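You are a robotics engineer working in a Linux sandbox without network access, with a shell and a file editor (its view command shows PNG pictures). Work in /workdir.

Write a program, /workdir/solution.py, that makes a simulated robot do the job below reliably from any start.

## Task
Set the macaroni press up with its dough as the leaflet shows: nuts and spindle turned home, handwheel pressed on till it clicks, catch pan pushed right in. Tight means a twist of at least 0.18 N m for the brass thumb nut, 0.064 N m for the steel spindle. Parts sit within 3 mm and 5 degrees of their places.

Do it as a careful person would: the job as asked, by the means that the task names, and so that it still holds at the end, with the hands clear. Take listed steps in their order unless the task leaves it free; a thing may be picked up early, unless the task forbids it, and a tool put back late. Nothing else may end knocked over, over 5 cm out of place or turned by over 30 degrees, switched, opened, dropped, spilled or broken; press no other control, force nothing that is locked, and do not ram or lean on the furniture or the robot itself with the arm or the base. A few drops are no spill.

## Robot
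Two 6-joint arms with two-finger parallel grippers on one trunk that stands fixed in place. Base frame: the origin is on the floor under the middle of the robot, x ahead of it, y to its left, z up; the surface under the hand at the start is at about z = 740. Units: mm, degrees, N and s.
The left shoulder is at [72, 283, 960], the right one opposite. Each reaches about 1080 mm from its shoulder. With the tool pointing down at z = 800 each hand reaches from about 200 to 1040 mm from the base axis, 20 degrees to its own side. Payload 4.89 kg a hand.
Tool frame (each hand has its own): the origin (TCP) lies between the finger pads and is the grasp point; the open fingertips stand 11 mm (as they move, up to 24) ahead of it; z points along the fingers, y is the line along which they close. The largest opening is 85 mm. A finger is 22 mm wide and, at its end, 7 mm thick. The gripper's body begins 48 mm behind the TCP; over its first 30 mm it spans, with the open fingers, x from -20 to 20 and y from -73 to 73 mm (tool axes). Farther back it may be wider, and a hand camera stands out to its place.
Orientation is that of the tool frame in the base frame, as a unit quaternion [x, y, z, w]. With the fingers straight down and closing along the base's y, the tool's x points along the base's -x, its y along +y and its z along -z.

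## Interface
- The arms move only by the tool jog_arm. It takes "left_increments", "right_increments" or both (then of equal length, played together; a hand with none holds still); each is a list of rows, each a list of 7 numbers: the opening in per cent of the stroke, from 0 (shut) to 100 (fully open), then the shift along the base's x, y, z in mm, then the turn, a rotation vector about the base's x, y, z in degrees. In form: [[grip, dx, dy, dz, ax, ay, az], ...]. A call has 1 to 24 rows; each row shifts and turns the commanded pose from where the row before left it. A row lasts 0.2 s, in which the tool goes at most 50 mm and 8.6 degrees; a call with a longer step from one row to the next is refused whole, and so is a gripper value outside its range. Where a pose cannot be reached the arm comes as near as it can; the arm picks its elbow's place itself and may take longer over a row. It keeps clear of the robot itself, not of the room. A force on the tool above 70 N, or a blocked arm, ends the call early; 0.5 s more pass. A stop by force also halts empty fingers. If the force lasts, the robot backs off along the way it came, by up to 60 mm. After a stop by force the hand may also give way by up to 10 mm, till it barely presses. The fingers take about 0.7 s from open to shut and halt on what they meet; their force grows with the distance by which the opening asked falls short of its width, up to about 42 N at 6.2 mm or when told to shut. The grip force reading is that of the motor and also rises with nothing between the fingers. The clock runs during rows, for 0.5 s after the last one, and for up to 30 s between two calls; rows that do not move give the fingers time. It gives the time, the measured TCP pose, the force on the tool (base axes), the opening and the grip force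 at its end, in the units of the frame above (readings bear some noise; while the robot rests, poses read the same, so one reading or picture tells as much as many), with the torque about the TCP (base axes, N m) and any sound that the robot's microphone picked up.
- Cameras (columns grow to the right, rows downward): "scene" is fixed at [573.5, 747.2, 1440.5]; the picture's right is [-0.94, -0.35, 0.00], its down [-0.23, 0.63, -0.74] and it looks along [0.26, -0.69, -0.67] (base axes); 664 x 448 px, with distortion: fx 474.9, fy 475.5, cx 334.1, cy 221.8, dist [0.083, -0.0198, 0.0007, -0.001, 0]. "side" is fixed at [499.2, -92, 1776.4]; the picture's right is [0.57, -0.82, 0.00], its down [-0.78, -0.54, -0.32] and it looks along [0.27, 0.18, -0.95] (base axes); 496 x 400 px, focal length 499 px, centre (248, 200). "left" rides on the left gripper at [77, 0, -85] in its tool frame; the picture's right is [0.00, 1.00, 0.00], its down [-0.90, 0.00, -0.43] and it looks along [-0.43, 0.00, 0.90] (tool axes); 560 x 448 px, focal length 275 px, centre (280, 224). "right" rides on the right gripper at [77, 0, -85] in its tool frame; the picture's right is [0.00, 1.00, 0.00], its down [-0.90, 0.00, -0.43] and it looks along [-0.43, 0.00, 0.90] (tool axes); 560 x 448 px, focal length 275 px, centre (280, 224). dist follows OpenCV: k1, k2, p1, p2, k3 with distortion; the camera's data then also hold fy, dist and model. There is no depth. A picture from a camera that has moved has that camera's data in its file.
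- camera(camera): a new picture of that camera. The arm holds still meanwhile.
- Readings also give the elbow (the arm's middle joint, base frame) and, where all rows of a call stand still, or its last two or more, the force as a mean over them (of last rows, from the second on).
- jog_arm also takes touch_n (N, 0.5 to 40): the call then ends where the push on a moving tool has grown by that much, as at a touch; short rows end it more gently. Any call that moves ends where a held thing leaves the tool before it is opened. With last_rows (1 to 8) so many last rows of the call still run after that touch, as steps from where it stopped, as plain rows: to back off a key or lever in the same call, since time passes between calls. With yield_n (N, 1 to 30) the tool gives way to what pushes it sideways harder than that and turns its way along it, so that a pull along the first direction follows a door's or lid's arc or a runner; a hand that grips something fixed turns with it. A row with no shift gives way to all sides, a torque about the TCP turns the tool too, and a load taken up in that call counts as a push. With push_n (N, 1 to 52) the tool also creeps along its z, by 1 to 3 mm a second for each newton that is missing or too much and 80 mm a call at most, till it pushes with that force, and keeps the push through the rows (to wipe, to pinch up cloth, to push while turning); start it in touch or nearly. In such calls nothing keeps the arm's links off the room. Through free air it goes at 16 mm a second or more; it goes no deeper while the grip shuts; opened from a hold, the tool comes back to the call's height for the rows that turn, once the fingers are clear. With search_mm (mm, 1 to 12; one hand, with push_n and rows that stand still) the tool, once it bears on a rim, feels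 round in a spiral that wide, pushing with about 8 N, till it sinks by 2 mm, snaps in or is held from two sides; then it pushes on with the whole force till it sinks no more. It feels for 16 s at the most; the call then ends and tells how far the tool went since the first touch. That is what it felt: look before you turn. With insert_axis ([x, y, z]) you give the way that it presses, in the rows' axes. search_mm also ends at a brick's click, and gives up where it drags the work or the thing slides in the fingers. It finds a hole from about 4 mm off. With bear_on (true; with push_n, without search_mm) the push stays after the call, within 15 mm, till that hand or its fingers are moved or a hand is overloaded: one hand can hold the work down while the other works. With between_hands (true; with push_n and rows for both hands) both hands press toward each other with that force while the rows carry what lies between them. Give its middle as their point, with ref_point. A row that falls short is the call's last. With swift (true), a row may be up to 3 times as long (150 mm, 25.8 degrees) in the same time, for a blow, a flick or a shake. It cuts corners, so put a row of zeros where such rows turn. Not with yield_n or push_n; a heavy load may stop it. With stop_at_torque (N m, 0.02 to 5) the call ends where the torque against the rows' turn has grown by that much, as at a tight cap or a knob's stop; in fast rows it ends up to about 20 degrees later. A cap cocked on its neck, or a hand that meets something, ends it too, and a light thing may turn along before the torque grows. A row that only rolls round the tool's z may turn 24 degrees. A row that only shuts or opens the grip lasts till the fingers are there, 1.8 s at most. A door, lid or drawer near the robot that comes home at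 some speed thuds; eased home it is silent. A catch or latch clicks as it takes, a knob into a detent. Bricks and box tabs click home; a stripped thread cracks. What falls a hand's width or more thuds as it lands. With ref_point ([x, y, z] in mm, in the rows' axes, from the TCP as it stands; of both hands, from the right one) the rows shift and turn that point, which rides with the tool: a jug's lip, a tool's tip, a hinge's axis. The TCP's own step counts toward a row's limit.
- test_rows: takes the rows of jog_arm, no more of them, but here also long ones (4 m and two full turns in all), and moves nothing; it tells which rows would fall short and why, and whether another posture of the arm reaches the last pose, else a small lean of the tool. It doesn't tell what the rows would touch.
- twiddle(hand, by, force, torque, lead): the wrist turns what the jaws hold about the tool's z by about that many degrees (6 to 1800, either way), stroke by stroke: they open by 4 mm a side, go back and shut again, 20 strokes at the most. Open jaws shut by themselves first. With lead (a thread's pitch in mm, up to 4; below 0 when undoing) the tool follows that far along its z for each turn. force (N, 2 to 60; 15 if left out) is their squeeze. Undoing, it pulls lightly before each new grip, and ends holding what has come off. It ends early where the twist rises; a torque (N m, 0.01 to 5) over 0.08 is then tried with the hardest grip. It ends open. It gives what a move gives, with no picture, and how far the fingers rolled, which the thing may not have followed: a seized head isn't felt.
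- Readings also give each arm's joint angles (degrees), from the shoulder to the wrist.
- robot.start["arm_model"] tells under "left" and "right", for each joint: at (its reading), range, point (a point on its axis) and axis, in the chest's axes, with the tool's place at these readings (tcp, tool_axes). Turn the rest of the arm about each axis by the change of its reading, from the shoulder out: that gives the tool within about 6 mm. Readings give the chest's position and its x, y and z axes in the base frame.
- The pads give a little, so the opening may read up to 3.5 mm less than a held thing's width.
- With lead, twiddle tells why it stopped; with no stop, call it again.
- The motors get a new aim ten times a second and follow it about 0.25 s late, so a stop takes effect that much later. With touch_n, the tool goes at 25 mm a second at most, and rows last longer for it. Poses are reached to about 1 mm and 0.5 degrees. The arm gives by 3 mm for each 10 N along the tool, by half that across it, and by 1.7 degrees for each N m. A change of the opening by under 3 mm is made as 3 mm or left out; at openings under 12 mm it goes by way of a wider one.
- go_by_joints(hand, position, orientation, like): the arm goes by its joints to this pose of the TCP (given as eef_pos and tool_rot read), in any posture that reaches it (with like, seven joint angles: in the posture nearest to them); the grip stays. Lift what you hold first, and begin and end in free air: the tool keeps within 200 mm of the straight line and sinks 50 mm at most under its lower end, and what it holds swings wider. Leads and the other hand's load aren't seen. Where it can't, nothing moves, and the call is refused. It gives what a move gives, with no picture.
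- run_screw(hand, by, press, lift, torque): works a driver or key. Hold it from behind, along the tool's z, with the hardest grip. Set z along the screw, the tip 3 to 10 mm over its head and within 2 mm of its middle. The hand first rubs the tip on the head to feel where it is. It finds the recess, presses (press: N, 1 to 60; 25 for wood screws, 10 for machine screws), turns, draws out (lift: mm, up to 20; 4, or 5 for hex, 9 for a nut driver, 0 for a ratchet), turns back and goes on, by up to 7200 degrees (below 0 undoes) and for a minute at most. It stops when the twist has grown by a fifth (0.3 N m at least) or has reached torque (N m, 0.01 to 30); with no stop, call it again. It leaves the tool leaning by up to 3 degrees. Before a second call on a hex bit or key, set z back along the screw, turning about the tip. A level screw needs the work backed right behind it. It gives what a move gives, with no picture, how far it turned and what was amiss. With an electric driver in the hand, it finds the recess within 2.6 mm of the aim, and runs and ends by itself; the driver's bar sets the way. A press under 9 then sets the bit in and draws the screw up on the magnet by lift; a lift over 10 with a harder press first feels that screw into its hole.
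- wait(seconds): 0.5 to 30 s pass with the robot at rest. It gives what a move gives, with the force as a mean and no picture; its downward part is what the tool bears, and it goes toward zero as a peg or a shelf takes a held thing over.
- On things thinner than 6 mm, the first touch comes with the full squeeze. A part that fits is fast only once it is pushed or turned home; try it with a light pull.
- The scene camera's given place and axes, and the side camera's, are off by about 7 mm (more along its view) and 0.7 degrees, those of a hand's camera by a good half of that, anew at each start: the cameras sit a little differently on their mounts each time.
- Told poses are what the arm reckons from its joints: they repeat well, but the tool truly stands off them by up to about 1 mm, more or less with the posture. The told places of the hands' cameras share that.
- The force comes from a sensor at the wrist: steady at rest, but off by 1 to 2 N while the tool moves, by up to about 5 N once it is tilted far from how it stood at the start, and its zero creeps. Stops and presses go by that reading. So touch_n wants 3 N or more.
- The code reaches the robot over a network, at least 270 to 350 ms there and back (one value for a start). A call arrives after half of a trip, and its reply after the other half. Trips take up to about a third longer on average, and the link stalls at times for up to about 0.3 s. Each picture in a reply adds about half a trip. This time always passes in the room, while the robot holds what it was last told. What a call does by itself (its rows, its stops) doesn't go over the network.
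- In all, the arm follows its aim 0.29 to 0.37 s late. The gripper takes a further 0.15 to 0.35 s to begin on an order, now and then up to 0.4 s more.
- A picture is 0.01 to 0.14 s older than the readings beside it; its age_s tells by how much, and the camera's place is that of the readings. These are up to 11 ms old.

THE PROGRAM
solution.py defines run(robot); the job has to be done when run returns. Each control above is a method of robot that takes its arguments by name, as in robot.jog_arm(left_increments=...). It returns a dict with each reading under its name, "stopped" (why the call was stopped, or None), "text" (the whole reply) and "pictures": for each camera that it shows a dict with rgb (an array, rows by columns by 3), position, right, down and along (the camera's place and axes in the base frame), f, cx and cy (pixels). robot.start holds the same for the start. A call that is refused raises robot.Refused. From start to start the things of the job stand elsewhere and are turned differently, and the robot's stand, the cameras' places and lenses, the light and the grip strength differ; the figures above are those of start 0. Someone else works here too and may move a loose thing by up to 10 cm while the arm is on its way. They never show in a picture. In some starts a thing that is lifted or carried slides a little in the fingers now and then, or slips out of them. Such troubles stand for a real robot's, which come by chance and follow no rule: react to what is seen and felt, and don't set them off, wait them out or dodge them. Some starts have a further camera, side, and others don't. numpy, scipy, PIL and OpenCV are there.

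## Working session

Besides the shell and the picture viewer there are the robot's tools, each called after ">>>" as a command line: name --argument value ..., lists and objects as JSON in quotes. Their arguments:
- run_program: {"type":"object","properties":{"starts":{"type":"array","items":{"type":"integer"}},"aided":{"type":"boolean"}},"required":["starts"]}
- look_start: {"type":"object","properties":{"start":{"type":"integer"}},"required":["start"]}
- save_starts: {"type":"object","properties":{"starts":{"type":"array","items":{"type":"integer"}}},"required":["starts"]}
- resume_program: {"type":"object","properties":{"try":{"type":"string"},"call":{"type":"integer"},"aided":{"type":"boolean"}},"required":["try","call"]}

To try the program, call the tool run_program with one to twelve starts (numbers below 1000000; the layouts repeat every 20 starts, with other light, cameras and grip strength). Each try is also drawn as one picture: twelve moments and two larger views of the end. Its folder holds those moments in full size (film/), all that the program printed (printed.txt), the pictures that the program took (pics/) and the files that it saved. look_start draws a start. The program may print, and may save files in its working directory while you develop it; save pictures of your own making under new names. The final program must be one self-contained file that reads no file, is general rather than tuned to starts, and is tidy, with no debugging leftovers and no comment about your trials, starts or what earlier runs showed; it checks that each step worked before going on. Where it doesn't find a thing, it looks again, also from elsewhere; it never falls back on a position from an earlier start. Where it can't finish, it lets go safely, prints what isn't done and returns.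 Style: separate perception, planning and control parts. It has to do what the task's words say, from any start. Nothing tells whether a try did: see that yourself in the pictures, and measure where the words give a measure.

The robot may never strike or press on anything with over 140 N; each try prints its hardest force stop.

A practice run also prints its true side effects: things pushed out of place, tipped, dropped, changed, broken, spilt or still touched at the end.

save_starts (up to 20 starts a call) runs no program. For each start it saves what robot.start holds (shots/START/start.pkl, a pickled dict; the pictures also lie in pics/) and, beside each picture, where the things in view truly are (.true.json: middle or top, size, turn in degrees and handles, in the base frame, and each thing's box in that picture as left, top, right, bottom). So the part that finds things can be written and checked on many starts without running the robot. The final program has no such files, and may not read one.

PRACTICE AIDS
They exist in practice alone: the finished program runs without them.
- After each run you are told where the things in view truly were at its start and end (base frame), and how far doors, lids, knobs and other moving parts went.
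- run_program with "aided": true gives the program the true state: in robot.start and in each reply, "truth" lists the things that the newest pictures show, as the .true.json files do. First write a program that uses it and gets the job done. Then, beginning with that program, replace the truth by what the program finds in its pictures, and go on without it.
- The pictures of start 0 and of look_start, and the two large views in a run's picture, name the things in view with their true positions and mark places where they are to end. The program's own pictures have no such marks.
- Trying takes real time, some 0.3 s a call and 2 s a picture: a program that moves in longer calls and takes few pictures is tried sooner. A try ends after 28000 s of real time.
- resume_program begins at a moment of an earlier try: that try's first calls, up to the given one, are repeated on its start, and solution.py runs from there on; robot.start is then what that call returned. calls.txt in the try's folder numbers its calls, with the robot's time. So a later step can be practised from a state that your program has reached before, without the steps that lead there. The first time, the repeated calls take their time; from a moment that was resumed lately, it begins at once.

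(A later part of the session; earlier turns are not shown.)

>>> run_program --starts '[278,280,283,289,295,297]' --aided true

```text
start 278: the program ran to its end; ended at 2029 s after 795 calls; force stops 0; side effects: press nut1 was dropped, not set down; press spindle was dropped, not set down; press dish was dropped, not set down; press nut0 was dropped, not set down; picture: runs/036_start278/film.png
truly, at the start (base frame, mm): red press stand middle [767.0, 15.0, 837.0], turned 13.0 degrees; brass macaroni die middle [631.0, 233.0, 757.0], turned -89.0 degrees; steel barrel middle [859.0, 157.0, 782.0], turned -2.0 degrees; pasta dough middle [632.0, 334.0, 776.0], turned -38.0 degrees; white plunger middle [706.0, 181.0, 763.0], turned -88.0 degrees; red press bridge middle [673.0, -217.0, 756.0], turned -85.0 degrees; steel catch pan middle [795.0, 279.0, 759.0], turned 52.0 degrees; brass thumb nut middle [769.0, -214.0, 757.0], turned 89.0 degrees; brass thumb nut middle [708.0, -337.0, 748.0], turned 86.0 degrees; steel spindle middle [821.0, -251.0, 792.0], turned -86.0 degrees; black handwheel middle [808.0, -152.0, 762.0], turned -86.0 degrees; dough board middle [740.0, 260.0, 744.0], turned -90.0 degrees; fittings board middle [737.0, -202.0, 759.0], turned -86.0 degrees
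truly, at the end (base frame, mm): red press stand middle [767.0, 15.0, 837.0], turned 13.0 degrees; brass macaroni die middle [631.0, 233.0, 757.0], turned -89.0 degrees; steel barrel middle [860.0, 156.0, 782.0], turned -3.0 degrees; pasta dough middle [632.0, 334.0, 776.0], turned -38.0 degrees; white plunger middle [706.0, 181.0, 763.0], turned -88.0 degrees; red press bridge middle [673.0, -217.0, 756.0], turned -85.0 degrees; steel catch pan middle [813.0, 413.0, 750.0], turned 90.0 degrees; brass thumb nut middle [585.0, -59.0, 748.0], turned -163.0 degrees; brass thumb nut middle [776.0, -561.0, 750.0], turned 85.0 degrees; steel spindle middle [821.0, -250.0, 792.0], turned 149.0 degrees; black handwheel middle [809.0, -151.0, 762.0], turned -91.0 degrees; red napkin middle [729.0, -541.0, 754.0], its own corners [[701.0, -610.0, 741.0], [647.0, -452.0, 741.0], [713.0, -460.0, 741.0], [825.0, -550.0, 741.0]], 29% lying open; blue t-shirt middle [748.0, 604.0, 784.0], its own corners (two of the hem, then the upper outer ends) [[859.0, 608.0, 743.0], [745.0, 605.0, 741.0], [848.0, 675.0, 741.0], [823.0, 545.0, 741.0]], the middle of its top edge [625.0, 636.0, 743.0], 12% lying open
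spindle: stopped in row 7 (right hand): the held thing left the tool; the commanded pose is now the measured one
spindle: it does not go into its holder
spindle: it does not go into its holder
spindle: it does not go into its holder
spindle: it does not go into its holder
spindle: it does not go into its holder
nut: stopped in row 11 (right hand): the held thing left the tool; the commanded pose is now the measured one
nut: stopped in row 14 (right hand): the held thing left the tool; the commanded pose is now the measured one
drop: stopped in row 5 (left hand): the held thing left the tool; the commanded pose is now the measured one

start 280: the program ran to its end; ended at 1513 s after 593 calls; force stops 0; side effects: press spindle was dropped, not set down; press dish was dropped, not set down; press nut1 was dropped, not set down; picture: runs/036_start280/film.png
truly, at the start (base frame, mm): red press stand middle [702.0, 12.0, 837.0], turned -82.0 degrees; brass macaroni die middle [622.0, 345.0, 757.0], turned 104.0 degrees; steel barrel middle [848.0, 215.0, 786.0], turned -46.0 degrees; pasta dough middle [698.0, 353.0, 776.0], turned -169.0 degrees; white plunger middle [612.0, 240.0, 761.0], turned 141.0 degrees; red press bridge middle [640.0, -209.0, 756.0], turned -88.0 degrees; steel catch pan middle [797.0, 312.0, 759.0], turned -90.0 degrees; brass thumb nut middle [729.0, -139.0, 757.0], turned -78.0 degrees; brass thumb nut middle [739.0, -235.0, 757.0], turned -106.0 degrees; steel spindle middle [811.0, -260.0, 792.0], turned -88.0 degrees; black handwheel middle [863.0, -163.0, 757.0], turned 84.0 degrees; dough board middle [740.0, 260.0, 744.0], turned -90.0 degrees; fittings board middle [730.0, -207.0, 759.0], turned -88.0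 degrees; blue t-shirt middle [748.0, 604.0, 784.0], its own corners (two of the hem, then the upper outer ends) [[859.0, 608.0, 743.0], [745.0, 605.0, 741.0], [848.0, 675.0, 741.0], [823.0, 545.0, 741.0]], the middle of its top edge [625.0, 636.0, 743.0], 12% lying open; press leaflet middle [1016.0, 235.0, 873.0], turned -88.0 degrees; red napkin middle [719.0, -509.0, 758.0], its own corners [[714.0, -594.0, 741.0], [632.0, -475.0, 741.0], [662.0, -463.0, 741.0], [818.0, -476.0, 741.0]], 29% lying open
truly, at the end (base frame, mm): red press stand middle [702.0, 12.0, 837.0], turned -82.0 degrees; brass macaroni die middle [622.0, 345.0, 757.0], turned 104.0 degrees; steel barrel middle [848.0, 215.0, 786.0], turned -46.0 degrees; pasta dough middle [698.0, 353.0, 776.0], turned -169.0 degrees; white plunger middle [612.0, 240.0, 761.0], turned 141.0 degrees; red press bridge middle [635.0, -207.0, 756.0], turned -90.0 degrees; steel catch pan middle [571.0, 540.0, 750.0], turned -60.0 degrees; brass thumb nut middle [726.0, -139.0, 757.0], turned -79.0 degrees; brass thumb nut middle [736.0, -376.0, 748.0], turned -82.0 degrees; steel spindle middle [805.0, -260.0, 792.0], turned -151.0 degrees; black handwheel middle [859.0, -164.0, 753.0], turned 81.0 degrees; red napkin middle [719.0, -509.0, 758.0], its own corners [[714.0, -594.0, 741.0], [632.0, -475.0, 741.0], [662.0, -463.0, 741.0], [818.0, -476.0, 741.0]], 29% lying open; blue t-shirt middle [747.0, 605.0, 784.0], its own corners (two of the hem, then the upper outer ends) [[859.0, 608.0, 743.0], [745.0, 605.0, 741.0], [846.0, 679.0, 741.0], [823.0, 545.0, 741.0]], the middle of its top edge [624.0, 636.0, 743.0], 12% lying open
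spindle: it does not go into its holder
nut: it was moved
nut: the fingers met something

start 283: the program ran to its end; ended at 1658 s after 663 calls; force stops 0; side effects: press nut1 was dropped, not set down; press nut0 was dropped, not set down; press dish was dropped, not set down; press spindle was dropped, not set down; picture: runs/036_start283/film.png
truly, at the start (base frame, mm): red press stand middle [708.0, -25.0, 837.0], turned 31.0 degrees; brass macaroni die middle [567.0, 200.0, 756.0], turned 88.0 degrees; steel barrel middle [775.0, 165.0, 786.0], turned -90.0 degrees; pasta dough middle [610.0, 300.0, 776.0], turned -74.0 degrees; white plunger middle [692.0, 165.0, 763.0], turned -90.0 degrees; red press bridge middle [596.0, -250.0, 756.0], turned 83.0 degrees; steel catch pan middle [763.0, 309.0, 758.0], turned 75.0 degrees; brass thumb nut middle [660.0, -186.0, 757.0], turned 26.0 degrees; brass thumb nut middle [694.0, -342.0, 757.0], turned -87.0 degrees; steel spindle middle [770.0, -315.0, 792.0], turned -90.0 degrees; black handwheel middle [787.0, -252.0, 762.0], turned 105.0 degrees; fittings board middle [690.0, -260.0, 759.0], turned -90.0 degrees; dough board middle [690.0, 210.0, 744.0], turned -90.0 degrees; blue t-shirt middle [698.0, 554.0, 784.0], its own corners (two of the hem, then the upper outer ends) [[809.0, 558.0, 743.0], [695.0, 555.0, 741.0], [798.0, 625.0, 741.0], [773.0, 495.0, 741.0]], the middle of its top edge [575.0, 586.0, 743.0], 12% lying open; press leaflet middle [966.0, 123.0, 873.0], turned -86.0 degrees
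truly, at the end (base frame, mm): red press stand middle [708.0, -25.0, 837.0], turned 31.0 degrees; brass macaroni die middle [567.0, 200.0, 756.0], turned 88.0 degrees; steel barrel middle [773.0, 164.0, 786.0], turned -90.0 degrees; pasta dough middle [610.0, 300.0, 776.0], turned -74.0 degrees; white plunger middle [692.0, 165.0, 763.0], turned -90.0 degrees; red press bridge middle [596.0, -250.0, 756.0], turned 83.0 degrees; steel catch pan middle [766.0, 407.0, 750.0], turned 90.0 degrees; brass thumb nut middle [511.0, -454.0, 748.0], turned -143.0 degrees; brass thumb nut middle [331.0, -427.0, 748.0], turned 2.0 degrees; steel spindle middle [771.0, -315.0, 792.0], turned -150.0 degrees; black handwheel middle [787.0, -252.0, 762.0], turned 105.0 degrees; blue t-shirt middle [698.0, 554.0, 784.0], its own corners (two of the hem, then the upper outer ends) [[809.0, 558.0, 743.0], [695.0, 555.0, 741.0], [798.0, 625.0, 741.0], [773.0, 495.0, 741.0]], the middle of its top edge [575.0, 586.0, 743.0], 12% lying open; red napkin middle [669.0, -559.0, 758.0], its own corners [[664.0, -644.0, 741.0], [582.0, -525.0, 741.0], [612.0, -513.0, 741.0], [768.0, -526.0, 741.0]], 29% lying open; fittings board middle [690.0, -260.0, 759.0], turned -90.0 degrees; dough board middle [690.0, 210.0, 744.0], turned -90.0 degrees
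spindle: it does not go into its holder
spindle: it does not go into its holder
nut: it is not where it was

start 289: the program ran to its end; ended at 1783 s after 702 calls; force stops 0; side effects: press nut1 was dropped, not set down; press dish was dropped, not set down; press spindle was dropped, not set down; press nut0 was dropped, not set down; picture: runs/036_start289/film.png
truly, at the start (base frame, mm): red press stand middle [640.0, 25.0, 837.0], turned -90.0 degrees; brass macaroni die middle [551.0, 278.0, 757.0], turned 141.0 degrees; steel barrel middle [754.0, 173.0, 783.0], turned -163.0 degrees; pasta dough middle [560.0, 412.0, 764.0], turned 155.0 degrees; white plunger middle [642.0, 215.0, 763.0], turned -90.0 degrees; red press bridge middle [521.0, -180.0, 756.0], turned 126.0 degrees; steel catch pan middle [723.0, 330.0, 759.0], turned -73.0 degrees; brass thumb nut middle [692.0, -222.0, 757.0], turned -152.0 degrees; brass thumb nut middle [628.0, -303.0, 757.0], turned 0.0 degrees; steel spindle middle [723.0, -273.0, 792.0], turned -87.0 degrees; black handwheel middle [772.0, -154.0, 758.0], turned 32.0 degrees; fittings board middle [640.0, -222.0, 759.0], turned -87.0 degrees; dough board middle [640.0, 260.0, 744.0], turned -90.0 degrees; blue t-shirt middle [648.0, 604.0, 784.0], its own corners (two of the hem, then the upper outer ends) [[759.0, 608.0, 743.0], [645.0, 605.0, 741.0], [748.0, 675.0, 741.0], [723.0, 545.0, 741.0]], the middle of its top edge [525.0, 636.0, 743.0], 12% lying open; press leaflet middle [919.0, 187.0, 873.0], turned -93.0 degrees
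truly, at the end (base frame, mm): red press stand middle [640.0, 25.0, 837.0], turned -90.0 degrees; brass macaroni die middle [551.0, 278.0, 757.0], turned 141.0 degrees; steel barrel middle [754.0, 173.0, 783.0], turned -163.0 degrees; pasta dough middle [539.0, 424.0, 764.0], turned -46.0 degrees; white plunger middle [642.0, 215.0, 763.0], turned -90.0 degrees; red press bridge middle [521.0, -180.0, 756.0], turned 125.0 degrees; steel catch pan middle [688.0, 422.0, 750.0], turned -90.0 degrees; brass thumb nut middle [614.0, -376.0, 748.0], turned -98.0 degrees; brass thumb nut middle [464.0, -565.0, 753.0], turned 44.0 degrees; steel spindle middle [723.0, -273.0, 792.0], turned 90.0 degrees; black handwheel middle [773.0, -154.0, 758.0], turned 33.0 degrees; red napkin middle [619.0, -509.0, 758.0], its own corners [[614.0, -594.0, 741.0], [527.0, -481.0, 741.0], [560.0, -464.0, 741.0], [718.0, -476.0, 741.0]], 29% lying open; blue t-shirt middle [648.0, 604.0, 784.0], its own corners (two of the hem, then the upper outer ends) [[759.0, 608.0, 743.0], [645.0, 605.0, 741.0], [748.0, 675.0, 741.0], [723.0, 545.0, 741.0]], the middle of its top edge [525.0, 636.0, 743.0], 12% lying open; dough board middle [640.0, 260.0, 744.0], turned -90.0 degrees; fittings board middle [640.0, -222.0, 759.0], turned -87.0 degrees
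spindle: it does not go into its holder
spindle: it does not go into its holder
spindle: it does not go into its holder
nut: the fingers met something

start 295: the program ran to its end; ended at 1592 s after 649 calls; force stops 0; side effects: press nut1 was dropped, not set down; press nut0 was dropped, not set down; press spindle was dropped, not set down; press dish was dropped, not set down; picture: runs/036_start295/film.png
truly, at the start (base frame, mm): red press stand middle [600.0, -32.0, 837.0], turned -164.0 degrees; brass macaroni die middle [616.0, 135.0, 757.0], turned -78.0 degrees; steel barrel middle [788.0, 184.0, 786.0], turned 92.0 degrees; pasta dough middle [610.0, 244.0, 776.0], turned 22.0 degrees; white plunger middle [692.0, 165.0, 763.0], turned -90.0 degrees; red press bridge middle [562.0, -262.0, 755.0], turned 48.0 degrees; steel catch pan middle [730.0, 297.0, 759.0], turned -116.0 degrees; brass thumb nut middle [668.0, -200.0, 757.0], turned 12.0 degrees; brass thumb nut middle [691.0, -332.0, 757.0], turned 119.0 degrees; steel spindle middle [770.0, -315.0, 792.0], turned -90.0 degrees; black handwheel middle [766.0, -178.0, 762.0], turned -126.0 degrees; blue t-shirt middle [698.0, 554.0, 784.0], its own corners (two of the hem, then the upper outer ends) [[809.0, 558.0, 743.0], [695.0, 555.0, 741.0], [798.0, 625.0, 741.0], [773.0, 495.0, 741.0]], the middle of its top edge [575.0, 586.0, 743.0], 12% lying open; dough board middle [690.0, 210.0, 744.0], turned -90.0 degrees; fittings board middle [690.0, -260.0, 759.0], turned -90.0 degrees; press leaflet middle [953.0, 131.0, 873.0], turned -89.0 degrees; red napkin middle [669.0, -559.0, 758.0], its own corners [[664.0, -644.0, 741.0], [582.0, -525.0, 741.0], [612.0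, -513.0, 741.0], [768.0, -526.0, 741.0]], 29% lying open
truly, at the end (base frame, mm): red press stand middle [600.0, -32.0, 837.0], turned -164.0 degrees; brass macaroni die middle [616.0, 135.0, 757.0], turned -78.0 degrees; steel barrel middle [788.0, 184.0, 786.0], turned 92.0 degrees; pasta dough middle [610.0, 244.0, 776.0], turned 22.0 degrees; white plunger middle [692.0, 165.0, 763.0], turned -90.0 degrees; red press bridge middle [561.0, -262.0, 755.0], turned 48.0 degrees; steel catch pan middle [599.0, 385.0, 750.0], turned -90.0 degrees; brass thumb nut middle [795.0, -468.0, 748.0], turned -53.0 degrees; brass thumb nut middle [628.0, -187.0, 757.0], turned 91.0 degrees; steel spindle middle [770.0, -315.0, 792.0], turned -30.0 degrees; black handwheel middle [766.0, -178.0, 762.0], turned -126.0 degrees; blue t-shirt middle [698.0, 554.0, 784.0], its own corners (two of the hem, then the upper outer ends) [[809.0, 558.0, 743.0], [695.0, 555.0, 741.0], [798.0, 625.0, 741.0], [773.0, 495.0, 741.0]], the middle of its top edge [575.0, 586.0, 743.0], 12% lying open; red napkin middle [669.0, -559.0, 758.0], its own corners [[664.0, -644.0, 741.0], [582.0, -525.0, 741.0], [612.0, -513.0, 741.0], [768.0, -526.0, 741.0]], 29% lying open; fittings board middle [690.0, -260.0, 759.0], turned -90.0 degrees; dough board middle [690.0, 210.0, 744.0], turned -90.0 degrees
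spindle: it does not go into its holder
spindle: it does not go into its holder
nut: it is not where it was
nut: it is not where it was

start 297: the program ran to its end; ended at 2192 s after 840 calls; force stops 0; side effects: press dish was dropped, not set down; press spindle was dropped, not set down; press nut1 was dropped, not set down; press nut0 was dropped, not set down; picture: runs/036_start297/film.png
truly, at the start (base frame, mm): red press stand middle [715.0, -30.0, 837.0], turned 12.0 degrees; brass macaroni die middle [573.0, 139.0, 757.0], turned -84.0 degrees; steel barrel middle [776.0, 157.0, 786.0], turned -91.0 degrees; pasta dough middle [603.0, 236.0, 776.0], turned -58.0 degrees; white plunger middle [693.0, 159.0, 763.0], turned -91.0 degrees; red press bridge middle [592.0, -254.0, 756.0], turned -94.0 degrees; steel catch pan middle [721.0, 304.0, 758.0], turned -7.0 degrees; brass thumb nut middle [691.0, -176.0, 757.0], turned 167.0 degrees; brass thumb nut middle [660.0, -343.0, 757.0], turned 177.0 degrees; steel spindle middle [758.0, -319.0, 792.0], turned -94.0 degrees; black handwheel middle [759.0, -259.0, 762.0], turned 79.0 degrees; fittings board middle [682.0, -259.0, 759.0], turned -94.0 degrees; dough board middle [692.0, 204.0, 744.0], turned -91.0 degrees; red napkin middle [669.0, -559.0, 758.0], its own corners [[664.0, -644.0, 741.0], [582.0, -525.0, 741.0], [612.0, -513.0, 741.0], [768.0, -526.0, 741.0]], 29% lying open
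truly, at the end (base frame, mm): 
nut: it is not where it was
nut: the fingers missed it
nut: it is not where it was
nut: it is not where it was
nut: it is not where it was
nut: it is not where it was
nut: it is not where it was
nut: it is not where it was
nut: it is not where it was
nut: it is not to be seen
TEST: nut: given up
RESULT nut 4 FAILED
```

```bash
cd /workdir && ls && cat build.sh && wc -l src/*.py && ls runs | tail -20
```

```text
__pycache__
build.sh
cal.pkl
cal4_left.npy
cal4_right.npy
calib_off.py
collect.py
common.py
dev.py
ds.py
e1.py
e2.py
e3.py
e4.py
e5.py
e6.py
e7.py
e80.py
e81.py
e82.py
e90.py
e91.py
ed.py
explore1.py
explore2.py
explore3.py
explore4.py
explore5.py
explore6.py
explore7.py
explore8.py
lay.py
lg.sh
lib0.py
pics
poses.pkl
poses2.pkl
rp.py
runs
shots
solution.py
src
src_v1
src_v2
src_v3
src_v4
src_v5
src_v6
src_v7
start0
t1.py
t10.py
t11.py
t12.py
t13.py
t2.py
t20.py
t21.py
t22.py
t23.py
t24.py
t25.py
t26.py
t27.py
t28.py
t3.py
t30.py
t31.py
t32.py
t4.py
t40.py
t41.py
t42.py
t43.py
t44.py
t5.py
t50.py
t51.py
t52.py
t53.py
t54.py
t55.py
t56.py
t57.py
t58.py
t59.py
t6.py
t60.py
t61.py
t62.py
t7.py
t70.py
t71.py
t72.py
t73.py
t74.py
t75.py
t76.py
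t77.py
t78.py
t8.py
t80.py
t81.py
t82.py
t83.py
t84.py
t85.py
t86.py
t87.py
t88.py
t9.py
tools.py
v
x_c.py
x_dough.py
x_dough2.py
x_drop.py
x_drop2.py
x_fall.py
x_slip.py
x_step.py
z_debug.py
#!/bin/bash
cd /workdir; cat src/[a-z]_*.py > solution.py
[ "$1" = final ] || cat z_debug.py >> solution.py
[ -n "$2" ] && cat $2 >> solution.py
python -m py_compile solution.py && echo built $(wc -l < solution.py)
  422 src/a_geometry.py
  438 src/b_perception.py
  414 src/c_planning.py
  703 src/d_control.py
 1977 total
034_start245
034_start246
034_start251
034_start252
034_start255
034_start258
035_start245
035_start246
035_start258
035_start262
035_start263
035_start267
035_start274
035_start277
036_start278
036_start280
036_start283
036_start289
036_start295
036_start297
```

```bash
cd /workdir && cat src/a_geometry.py
```

```text
"""Sets up the macaroni press as its leaflet shows.

The file has four parts: geometry (shapes of the things and of the hand), perception (model edges
fitted to the hand cameras' pictures), planning (choice of grasps that touch nothing else) and
control (arm moves and the steps of the job). Units: mm, degrees, N; poses are in the base frame.
"""
from copy import copy
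from dataclasses import dataclass, field
from functools import cache, cached_property
from itertools import groupby, product

import cv2
import numpy as np
from scipy.spatial.transform import Rotation

# ======================================================================================
# Geometry
# ======================================================================================

TABLE, BOARD = 740.0, 749.0
LEVELS = np.array([TABLE, BOARD, 753.4, 806.2, 922.0])  # where a part may lie: also on the apron, deck or bridge
UP = np.array([0.0, 0.0, 1.0])
OPEN = 85.0  # the widest opening of the fingers


def unit(v):
    v = np.asarray(v, float)
    return v / np.maximum(np.linalg.norm(v, axis=-1, keepdims=True), 1e-9)


def turn(vector):
    """Rotation matrix of a rotation vector in degrees."""
    return cv2.Rodrigues(np.radians(np.asarray(vector, float)))[0]


def turn_between(start, end):
    """Rotation vector, in degrees, that takes one orientation into another."""
    return Rotation.from_matrix(end @ start.T).as_rotvec(degrees=True)


def wrap(angle, period=360.0):
    return (angle + period / 2) % period - period / 2


def pointing_down(yaw=0.0, lean=0.0):
    """Tool orientation. At yaw 0 the camera is on the robot's side; lean > 0 swings the body over it."""
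    return turn(UP * yaw) @ turn([0, -lean, 0]) @ np.diag([-1.0, 1.0, -1.0])


@dataclass
class Pose:
    p: np.ndarray
    R: np.ndarray = field(default_factory=lambda: np.eye(3))

    def __post_init__(self):
        self.p = np.array(self.p, float)

    def __call__(self, points):
        return np.asarray(points, float) @ self.R.T + self.p

    def __matmul__(self, other):
        return Pose(self(other.p), self.R @ other.R)

    def inverse(self):
        return Pose(-self.R.T @ self.p, self.R.T)

    def shifted(self, by):
        return Pose(self.p + by, self.R)

    @property
    def axis(self):
        return self.R[:, 2]

    @property
    def yaw(self):
        return np.degrees(np.arctan2(self.R[1, 0], self.R[0, 0]))

    @property
    def tilt(self):
        return np.degrees(np.arccos(np.clip(self.R[2, 2], -1, 1)))


class Shape:
    """A body of boxes and round pieces along its z axis, with the edges that show in pictures."""

    def __init__(self, spacing=3.0):
        self.spacing = spacing
        self.boxes, self.rounds, self.outlines = [], [], []
        self.points, self.tangents = np.zeros((0, 3)), np.zeros((0, 3))

    def _add(self, points, tangents):
        self.points = np.vstack([self.points, points])
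        self.tangents = np.vstack([self.tangents, np.broadcast_to(tangents, points.shape)])
        return self

    def _stations(self, length):
        count = max(2, int(length / self.spacing))
        return ((np.arange(count) + 0.5) / count)[:, None]

    def line(self, start, end):
        start, end = np.array(start, float), np.array(end, float)
        return self._add(start + self._stations(np.linalg.norm(end - start)) * (end - start), unit(end - start))

    def polygon(self, corners, z):
        for start, end in zip(corners, np.roll(corners, -1, axis=0)):
            self.line([*start, z], [*end, z])
        return self

    def rectangle(self, x, y, z):
        return self.polygon([(x[0], y[0]), (x[1], y[0]), (x[1], y[1]), (x[0], y[1])], z)

    def circle(self, radius, z, at=(0, 0)):
        angle = 2 * np.pi * self._stations(max(2 * np.pi * radius, 12 * self.spacing))[:, 0]
        cos, sin, zero = np.cos(angle), np.sin(angle), 0 * angle
        return self._add(np.c_[at[0] + radius * cos, at[1] + radius * sin, zero + z], np.c_[-sin, cos, zero])

    def box(self, x, y, z):
        self.boxes.append(np.array([x, y, z], float).T)
        return self

    def round(self, radius, z, at=(0, 0), top_radius=None, rims=(1,), outline=True):
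        radii = (radius, radius if top_radius is None else top_radius)
        self.rounds.append((np.array(at, float), radii, z))
        if outline:
            self.outlines.append(self.rounds[-1])
        for end in rims:
            self.circle(radii[end], z[end], at)
        return self

    def core(self, radius, z):
        """A round piece that shows no edges: what stands out beyond rounded rims."""
        return self.round(radius, z, rims=(), outline=False)

    def lowest(self, R):
        """Height of the body's lowest point over its origin, in an orientation."""
        down = R[2]
        boxes = [np.minimum(low * down, high * down).sum() for low, high in self.boxes]
        rounds = [np.r_[at, h] @ down - r * np.hypot(*down[:2]) for at, radii, z in self.rounds for r, h in zip(radii, z)]
        return min(boxes + rounds)

    def distances(self, points):
        """Distances of points from each piece of the body, a row for a piece; below zero inside it."""
        beyond = [np.abs(points - (low + high) / 2) - (high - low) / 2 for low, high in self.boxes]
        beyond += [np.c_[np.linalg.norm(points[:, :2] - at, axis=1) - max(radii),
                         np.abs(points[:, 2] - np.mean(z)) - (z[1] - z[0]) / 2] for at, radii, z in self.rounds]
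        return np.array([np.linalg.norm(np.maximum(by, 0), axis=1) + np.minimum(by.max(1), 0) for by in beyond])

    def hides(self, points, eye, margin=-0.3):
        """Which points the body hides from the eye (all in the body's frame)."""
        ray = eye - points
        ray = np.where(np.abs(ray) < 1e-9, 1e-9, ray)
        hidden = np.zeros(len(points), bool)
        for low, high in self.boxes:
            a, b = (low - margin - points) / ray, (high + margin - points) / ray
            hidden |= np.maximum(np.minimum(a, b).max(1), 0) < np.minimum(np.maximum(a, b).min(1), 1)
        for at, radii, z in self.rounds:
            a, b = (z[0] - margin - points[:, 2]) / ray[:, 2], (z[1] + margin - points[:, 2]) / ray[:, 2]
            enter, leave = np.maximum(np.minimum(a, b), 0), np.minimum(np.maximum(a, b), 1)
            offset, flat = points[:, :2] - at, ray[:, :2]
            nearest = np.clip(-(offset * flat).sum(1) / (flat * flat).sum(1), enter, leave)
            radius = np.interp(points[:, 2] + nearest * ray[:, 2], z, radii)
            hidden |= (enter < leave) & (np.linalg.norm(offset + nearest[:, None] * flat, axis=1) < radius + margin)
        return hidden

    def edges(self, eye):
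        """Points and directions of the edges that show from the eye (in the body's frame)."""
        points, tangents = [self.points], [self.tangents]
        for at, radii, z in self.outlines:
            way = eye[:2] - at
            reach = radii[0] + (radii[1] - radii[0]) * (eye[2] - z[0]) / (z[1] - z[0])
            if np.linalg.norm(way) < abs(reach) + 1:
                continue
            for spread in np.arccos(reach / np.linalg.norm(way)) * np.array([-1, 1]):
                angle = np.arctan2(way[1], way[0]) + spread
                low, high = (np.r_[at + r * np.array([np.cos(angle), np.sin(angle)]), h] for r, h in zip(radii, z))
                points.append(low + self._stations(z[1] - z[0]) * (high - low))
                tangents.append(np.broadcast_to(unit(high - low), points[-1].shape))
        points, tangents = np.vstack(points), np.vstack(tangents)
        seen = ~self.hides(points, eye)
        return points[seen], tangents[seen]


def finger_reach(width):
    """How far the fingertips stand ahead of the TCP at an opening."""
    return np.sqrt(57.09 ** 2 - (width / 2 - 5) ** 2) - 32.54


def finger_hulls(width):
    """Corner sets, in the tool frame, of convex pieces that cover the fingers and their linkage."""
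    tip, y = finger_reach(width), width / 2
    pieces = [(11.5, [(y, tip), (y + 8, tip), (y + 15, tip - 38), (y, tip - 38)]),
              (14.5, [(y - 2, tip - 37), (y + 15, tip - 37), (y + 21, tip - 56), (y - 2, tip - 50)]),
              (20.0, [(y - 2, tip - 38), (y + 12, tip - 44), (19, -90), (6, -80)]),
              (14.0, [(y + 8, tip - 44), (y + 21, tip - 52), (0.13 * width + 62, -72), (0.13 * width + 62, -95),
                      (30, -100)])]
    return [np.array([(x * half, side * across, z) for x in (-1, 1) for across, z in corners])
            for half, corners in pieces for side in (-1, 1)]


def hand_spheres(width):
    """Rows of x, y, z and radius, in the tool frame, of balls that cover the hand."""
    tip, y, knuckle = finger_reach(width), width / 2, 0.13 * width + 48
    finger = [(x, y + 4, tip - back, 4.2) for x in (-7, 0, 7) for back in (4, 12)]
    for x in (-1, 1):
        finger += [(5 * x, y + 6, tip - 22, 6), (4 * x, y + 7.5, tip - 33, 8), (2 * x, y + 9, tip - 47, 13),
                   (6 * x, (y + 7 + knuckle) / 2, -58, 14), (6 * x, knuckle, -72, 14), (6 * x, knuckle, -88, 14)]
    finger += [(0, 20, -68, 20), (0, 18, -100, 36)]
    body = [(0, 0, -115, 40), (0, 0, -140, 42), (0, 0, -170, 48), (80, 0, -100, 22), (55, 0, -112, 18), (-43, 0, -102, 20)]
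    return np.vstack([finger, np.multiply(finger, [1, -1, 1, 1]), body])


def pad_edges():
    """Edges of the fully open finger pads, in the tool frame."""
    shape = Shape(2.5)
    for y in (-1, 1):
        shape.line((11, y * 44.3, -25), (11, y * 44.3, 5)).line((11, y * 49.5, -25), (11, y * 49.5, -3))
        shape.line((11, y * 44.8, -27), (11, y * 49, -27)).line((-6, y * 42.8, 10.4), (6, y * 42.8, 10.4))
        shape.line((-10.85, y * 42.8, -25), (-10.85, y * 42.8, 5))
    return shape


POST = 64.0
DECK = (-82, 82), (-40.1, 40.1), (56, 66.2)


def stand_shape():
    """Origin on the table under the press's axis, x along the posts, the apron toward -y."""
    shape = Shape(4)
    for x, y, z in (((-94.4, 94.4), (-99.4, 59.5), (0, 13.4)), DECK):
        shape.box(x, y, z).rectangle(x, y, z[1])
    shape.circle(39.8, 70).circle(27.4, 70).circle(20.4, 66.3)
    for side in (-1, 1):
        shape.box(sorted((side * 50, side * 76)), (-36, 36), (14, 56))
        shape.round(7.8, (66, 168), at=(side * POST, 0)).round(3.95, (168, 194.6), at=(side * POST, 0))
    return shape


def bridge_shape():
    x, y = (-79.9, 79.9), (-14.8, 14.8)
    shape = Shape(3).box(x, y, (0, 14)).rectangle(x, y, 14.2).rectangle(x, y, 0.5).circle(6.2, 14)
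    return shape.circle(4.2, 14, (POST, 0)).circle(4.2, 14, (-POST, 0))


def spindle_shape():
    corners = [turn(UP * angle)[:2, 1] * 12 for angle in range(0, 360, 60)]
    shape = Shape(1.5).core(10.5, (61.3, 75.8)).polygon(corners, 75.8).polygon(corners, 61.3)
    for corner in corners:
        shape.line([*corner, 61.3], [*corner, 75.8])
    return shape.round(5, (75.8, 86.7)).round(5, (0, 61.3), rims=())


def pan_shape():
    """Origin under the middle of the tray, the handle toward -y."""
    shape = Shape(2.5).box((-33, 33), (-33, 33), (0, 2.5)).box((-7.8, 7.8), (-69.8, -34.7), (7.8, 17.8))
    for wall in ((-34.6, -32.5), (32.5, 34.6)):
        shape.box(wall, (-34.6, 34.6), (0, 18.6)).box((-34.6, 34.6), wall, (0, 18.6))
    for side in turned(360, 90):
        for y, z in ((34.7, 18.6), (32.4, 18.7), (28.8, 2.6)):
            shape.line(side @ [5 - y, y, z], side @ [y - 5, y, z])
    for z in (7.8, 17.8):
        shape.line([-7.8, -37, z], [-7.8, -68, z]).line([7.8, -37, z], [7.8, -68, z])
        shape.line([-6, -69.8, z], [6, -69.8, z])
    return shape


def leaflet_shape():
    """The leaning sheet, with the origin on its lower edge below the red panel and z off its face."""
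    return Shape(5).box((-364, 56), (0, 328), (-60, 0)).rectangle((-40.5, 40.5), (15, 81), 0).line(
        (-150, 0, 0), (56, 0, 0))


def ring(radius, z, count=8):
    return np.array([turn(UP * 360 * i / count) @ [radius, 0, z] for i in range(count)])


def lattice(xs, ys, zs):
    return np.stack(np.meshgrid(xs, ys, zs, indexing="ij"), -1).reshape(-1, 3).astype(float)


def turned(period, step, base=np.eye(3)):
    return [turn(UP * yaw) @ base for yaw in np.arange(0, period, step)]


def lying(R):
    return abs(R[2, 2]) < 0.6


def tipped(*angles):
    """Orientations of a round part that leans by these angles, to any side."""
    return [R for angle in angles for R in turned(360, 45 if angle < 30 else 20, turn([0, angle, 0]))]


@dataclass(frozen=True)
class Grip:
    """A place where a part can be taken."""
    middle: tuple  # of the faces that the pads bear on
    width: float
    depth: float  # by which the fingertips pass the middle
    spins: range = range(0, 360, 15)  # the yaws of the tool that fit it
    feel: float = 0  # how much deeper the fingers go unless they touch the ground first

    @property
    def level(self):
        """Height of an upright tool's TCP over the part's origin."""
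        return self.middle[2] - self.depth + finger_reach(self.width)


@dataclass(eq=False)
class Part:
    name: str
    shape: Shape
    patches: list  # (colour, points that show it), the most telling first
    rests: list  # the orientations in which it is looked for first
    fallen: list = ()  # and those in which it may lie after a fall
    height: float = 0
    grip: Grip = None  # for putting it in
    other_grips: list = ()  # for standing it upright first
    reversible: bool = False

    @property
    def on_side(self):
        """The orientation in which it lies on level ground with its top toward x."""
        return turn([0, 85.7, 0]) @ turn(UP * 30) if self is SPINDLE else turn([0, 90, 0])

    def patches_in(self, R):
        """A lying spindle mirrors what is around it, so that only its ribs tell."""
        return RIBS if self is SPINDLE and lying(R) else self.patches


UPRIGHT = [np.eye(3)]
UPSIDE_DOWN = turn([180, 0, 0])
PADS = pad_edges()
SIDE_WALL = Shape().box((0, 1500), (-900, -635), (0, 2000))  # from the stand's y
PRINT = lattice(np.linspace(-364, 56, 15), np.linspace(5, 328, 12), [0])  # over the leaflet's face
RIBS = [("ribs", lattice([0], [0], np.arange(3, 60, 5)))]
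HOLDER = Part("holder", Shape(2).round(17, (0, 30)).circle(6.3, 30), [("shade", ring(2, 28, 4)), ("wood", ring(12, 30))], UPRIGHT)
STAND = Part("stand", stand_shape(),
             [("red", lattice([-85, -30, 30, 85], [-90, -60, 52], [13])), ("red", lattice([-45, 45], [-30, 30], [66]))],
             turned(360, 6))
LEAFLET = Part("leaflet", leaflet_shape(),
               [("red", lattice([-33, -15, 15, 33], [22, 35, 74], [0])), ("plain", lattice([-48, 48], [8, 48, 72], [0]))],
               turned(360, 8, turn([55, 0, 0])))
DIE = Part("die", Shape(2).round(26.2, (0.2, 15.1), rims=(0, 1)).core(24, (0, 16)), [("brass", ring(21, 8))],
           UPRIGHT + tipped(20), tipped(45, 70, 90), 16,
           Grip((0, 0, 8), 53, 2), [Grip((0, 0, 8), 53, 7), Grip((0, 0, -1.5), 53, 11, feel=3)])
BARREL = Part("barrel", Shape(2).round(29.7, (1, 75.3), rims=(0, 1)).circle(26.8, 75.3), [("shade", ring(17, 75))],
              UPRIGHT + tipped(10), tipped(90), 75, Grip((0, 0, 60), 60, 10), [Grip((0, 0, 37), 60, 10)], reversible=True)
DOUGH = Part("dough", Shape(2).round(23.1, (2, 27.5), top_radius=24, rims=(0,))
             .round(24, (27.5, 52.6), top_radius=23.1).core(17, (0, 55)),
             [("dough", np.r_[ring(16, 9, 5), ring(16, 46, 5)])], UPRIGHT + tipped(15) + turned(180, 15, turn([90, 0, 0])),
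             [], 55, Grip((0, 0, 41), 47, 8), [Grip((0, 0, 27.5), 48, 8)], reversible=True)
PLUNGER = Part("plunger", Shape(2).round(25.9, (2, 17), rims=(0, 1)).round(11.7, (17, 28.4)).core(21, (0, 17)),
               [("white", np.r_[ring(20, 14), ring(6, 26, 3)])],
               UPRIGHT + tipped(20), tipped(45, 90, 120, 142) + [UPSIDE_DOWN], 29,
               Grip((0, 0, 23), 24, 4.5), [Grip((0, 0, 9.5), 52, 7)])
BRIDGE = Part("bridge", bridge_shape(), [("red", lattice([-74, -45, -20, 20, 45, 74], [-7, 7], [11]))],
              turned(180, 5), [], 14, Grip((0, 0, 7), 30, 4, range(0, 360, 180)))
NUT = Part("nut", Shape(1.5).round(13.6, (6, 16), rims=(0, 1)).round(8, (0, 6), rims=(0,)).circle(3.8, 16).circle(3.8, 0),
           [("brass", ring(9.5, 11))], UPRIGHT + tipped(25, 50), tipped(90, 155) + [UPSIDE_DOWN], 16,
           Grip((0, 0, 11), 28, 7), [Grip((0, 0, -1.5), 28, 11, feel=4)])
SPINDLE = Part("spindle", spindle_shape(), [("steel", np.r_[ring(7, 72, 6), [[0, 0, 84]]])],
               turned(60, 15), [R @ turn(UP * 30) for tilt in (60, 72, 85, 97, 110, 122) for R in turned(360, 8, turn([0, tilt, 0]))], 87,
               Grip((0, 0, 68), 21, 9, range(30, 360, 60)),
               [Grip((0, 0, z), width, 4, range(0, 360, 60), 4) for z, width in ((65, 23), (46, 11), (26, 11))])
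HANDWHEEL = Part("handwheel", Shape(2).round(27.6, (17.5, 23.6), rims=(0, 1)).core(22, (20, 26))
                 .round(12, (0, 17.5), rims=(0,)).circle(5, 0),
                 [("black", np.r_[ring(21, 21), ring(8, 21, 3)])],
                 UPRIGHT + tipped(25, 45), tipped(90, 135, 158) + [UPSIDE_DOWN], 26,
                 Grip((0, 0, 20.5), 56, 9.5), [Grip((0, 0, 2), 24, 8)])
PAN = Part("pan", pan_shape(),
           [("black", lattice([-3, 3], [-44, -53, -62], [13])), ("mirror", lattice([-18, 0, 18], [-18, 0, 18], [8]))],
           turned(360, 8), turned(360, 8, UPSIDE_DOWN), 20,
           Grip((0, -55, 13), 16, 6, range(90, 360, 180)),
           [Grip((0, -55, 1), 16, 11, range(90, 360, 180), 3), Grip((0, 0, 12), 69, 7, range(0, 360, 90))])


@dataclass(frozen=True)
class Thread:
    pitch: float
    torque: float  # N m, to which it is tightened
    snug: float  # N m, from which it is turned in small steps
    step: float  # degrees


@dataclass(eq=False)
class Seat:
    """A part's place in the stand's frame, with two heights over it."""
    part: Part
    pose: Pose
    mouth: float = 0  # where the part would meet a rim if it were out of line
    rest: float = 0  # to where it is lowered
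    thread: Thread = None

    @property
    def fast(self):
        """Whether the part is screwed or clicked on, so that it is felt or heard to be home."""
        return self.thread is not None or self.part is HANDWHEEL

    @property
    def hover(self):
        """How far over its rest the part is lined up."""
        return self.mouth - self.rest + 10

    @property
    def leeway(self):
        """How far over its rest a part may stop that has gone in."""
        return max(2.5, 1.5 + (self.mouth - self.rest) / 3)


NUT_THREAD, SPINDLE_THREAD = Thread(1.25, 0.26, 0.12, 3), Thread(4, 0.11, 0.07, 1.5)
BARREL_SEAT, DOUGH_SEAT = Seat(BARREL, Pose([0, 0, 70]), 12), Seat(DOUGH, Pose([0, 0, 82]), 63, 34)
SEATS = [  # in the leaflet's order
    Seat(DIE, Pose([0, 0, 66]), 4),
    BARREL_SEAT,
    DOUGH_SEAT,
    Seat(PLUNGER, Pose([0, 0, 137]), 8),
    Seat(BRIDGE, Pose([0, 0, 168]), 27),
    Seat(NUT, Pose([POST, 0, 182]), 13, 7, NUT_THREAD),
    Seat(NUT, Pose([-POST, 0, 182]), 13, 7, NUT_THREAD),
    Seat(SPINDLE, Pose([0, 0, 166.5]), 15.5, 13.5, SPINDLE_THREAD),
    Seat(HANDWHEEL, Pose([0, 0, 242]), 11, 2)]
PAN_HOME = Seat(PAN, Pose([0, 0, 14]))
```

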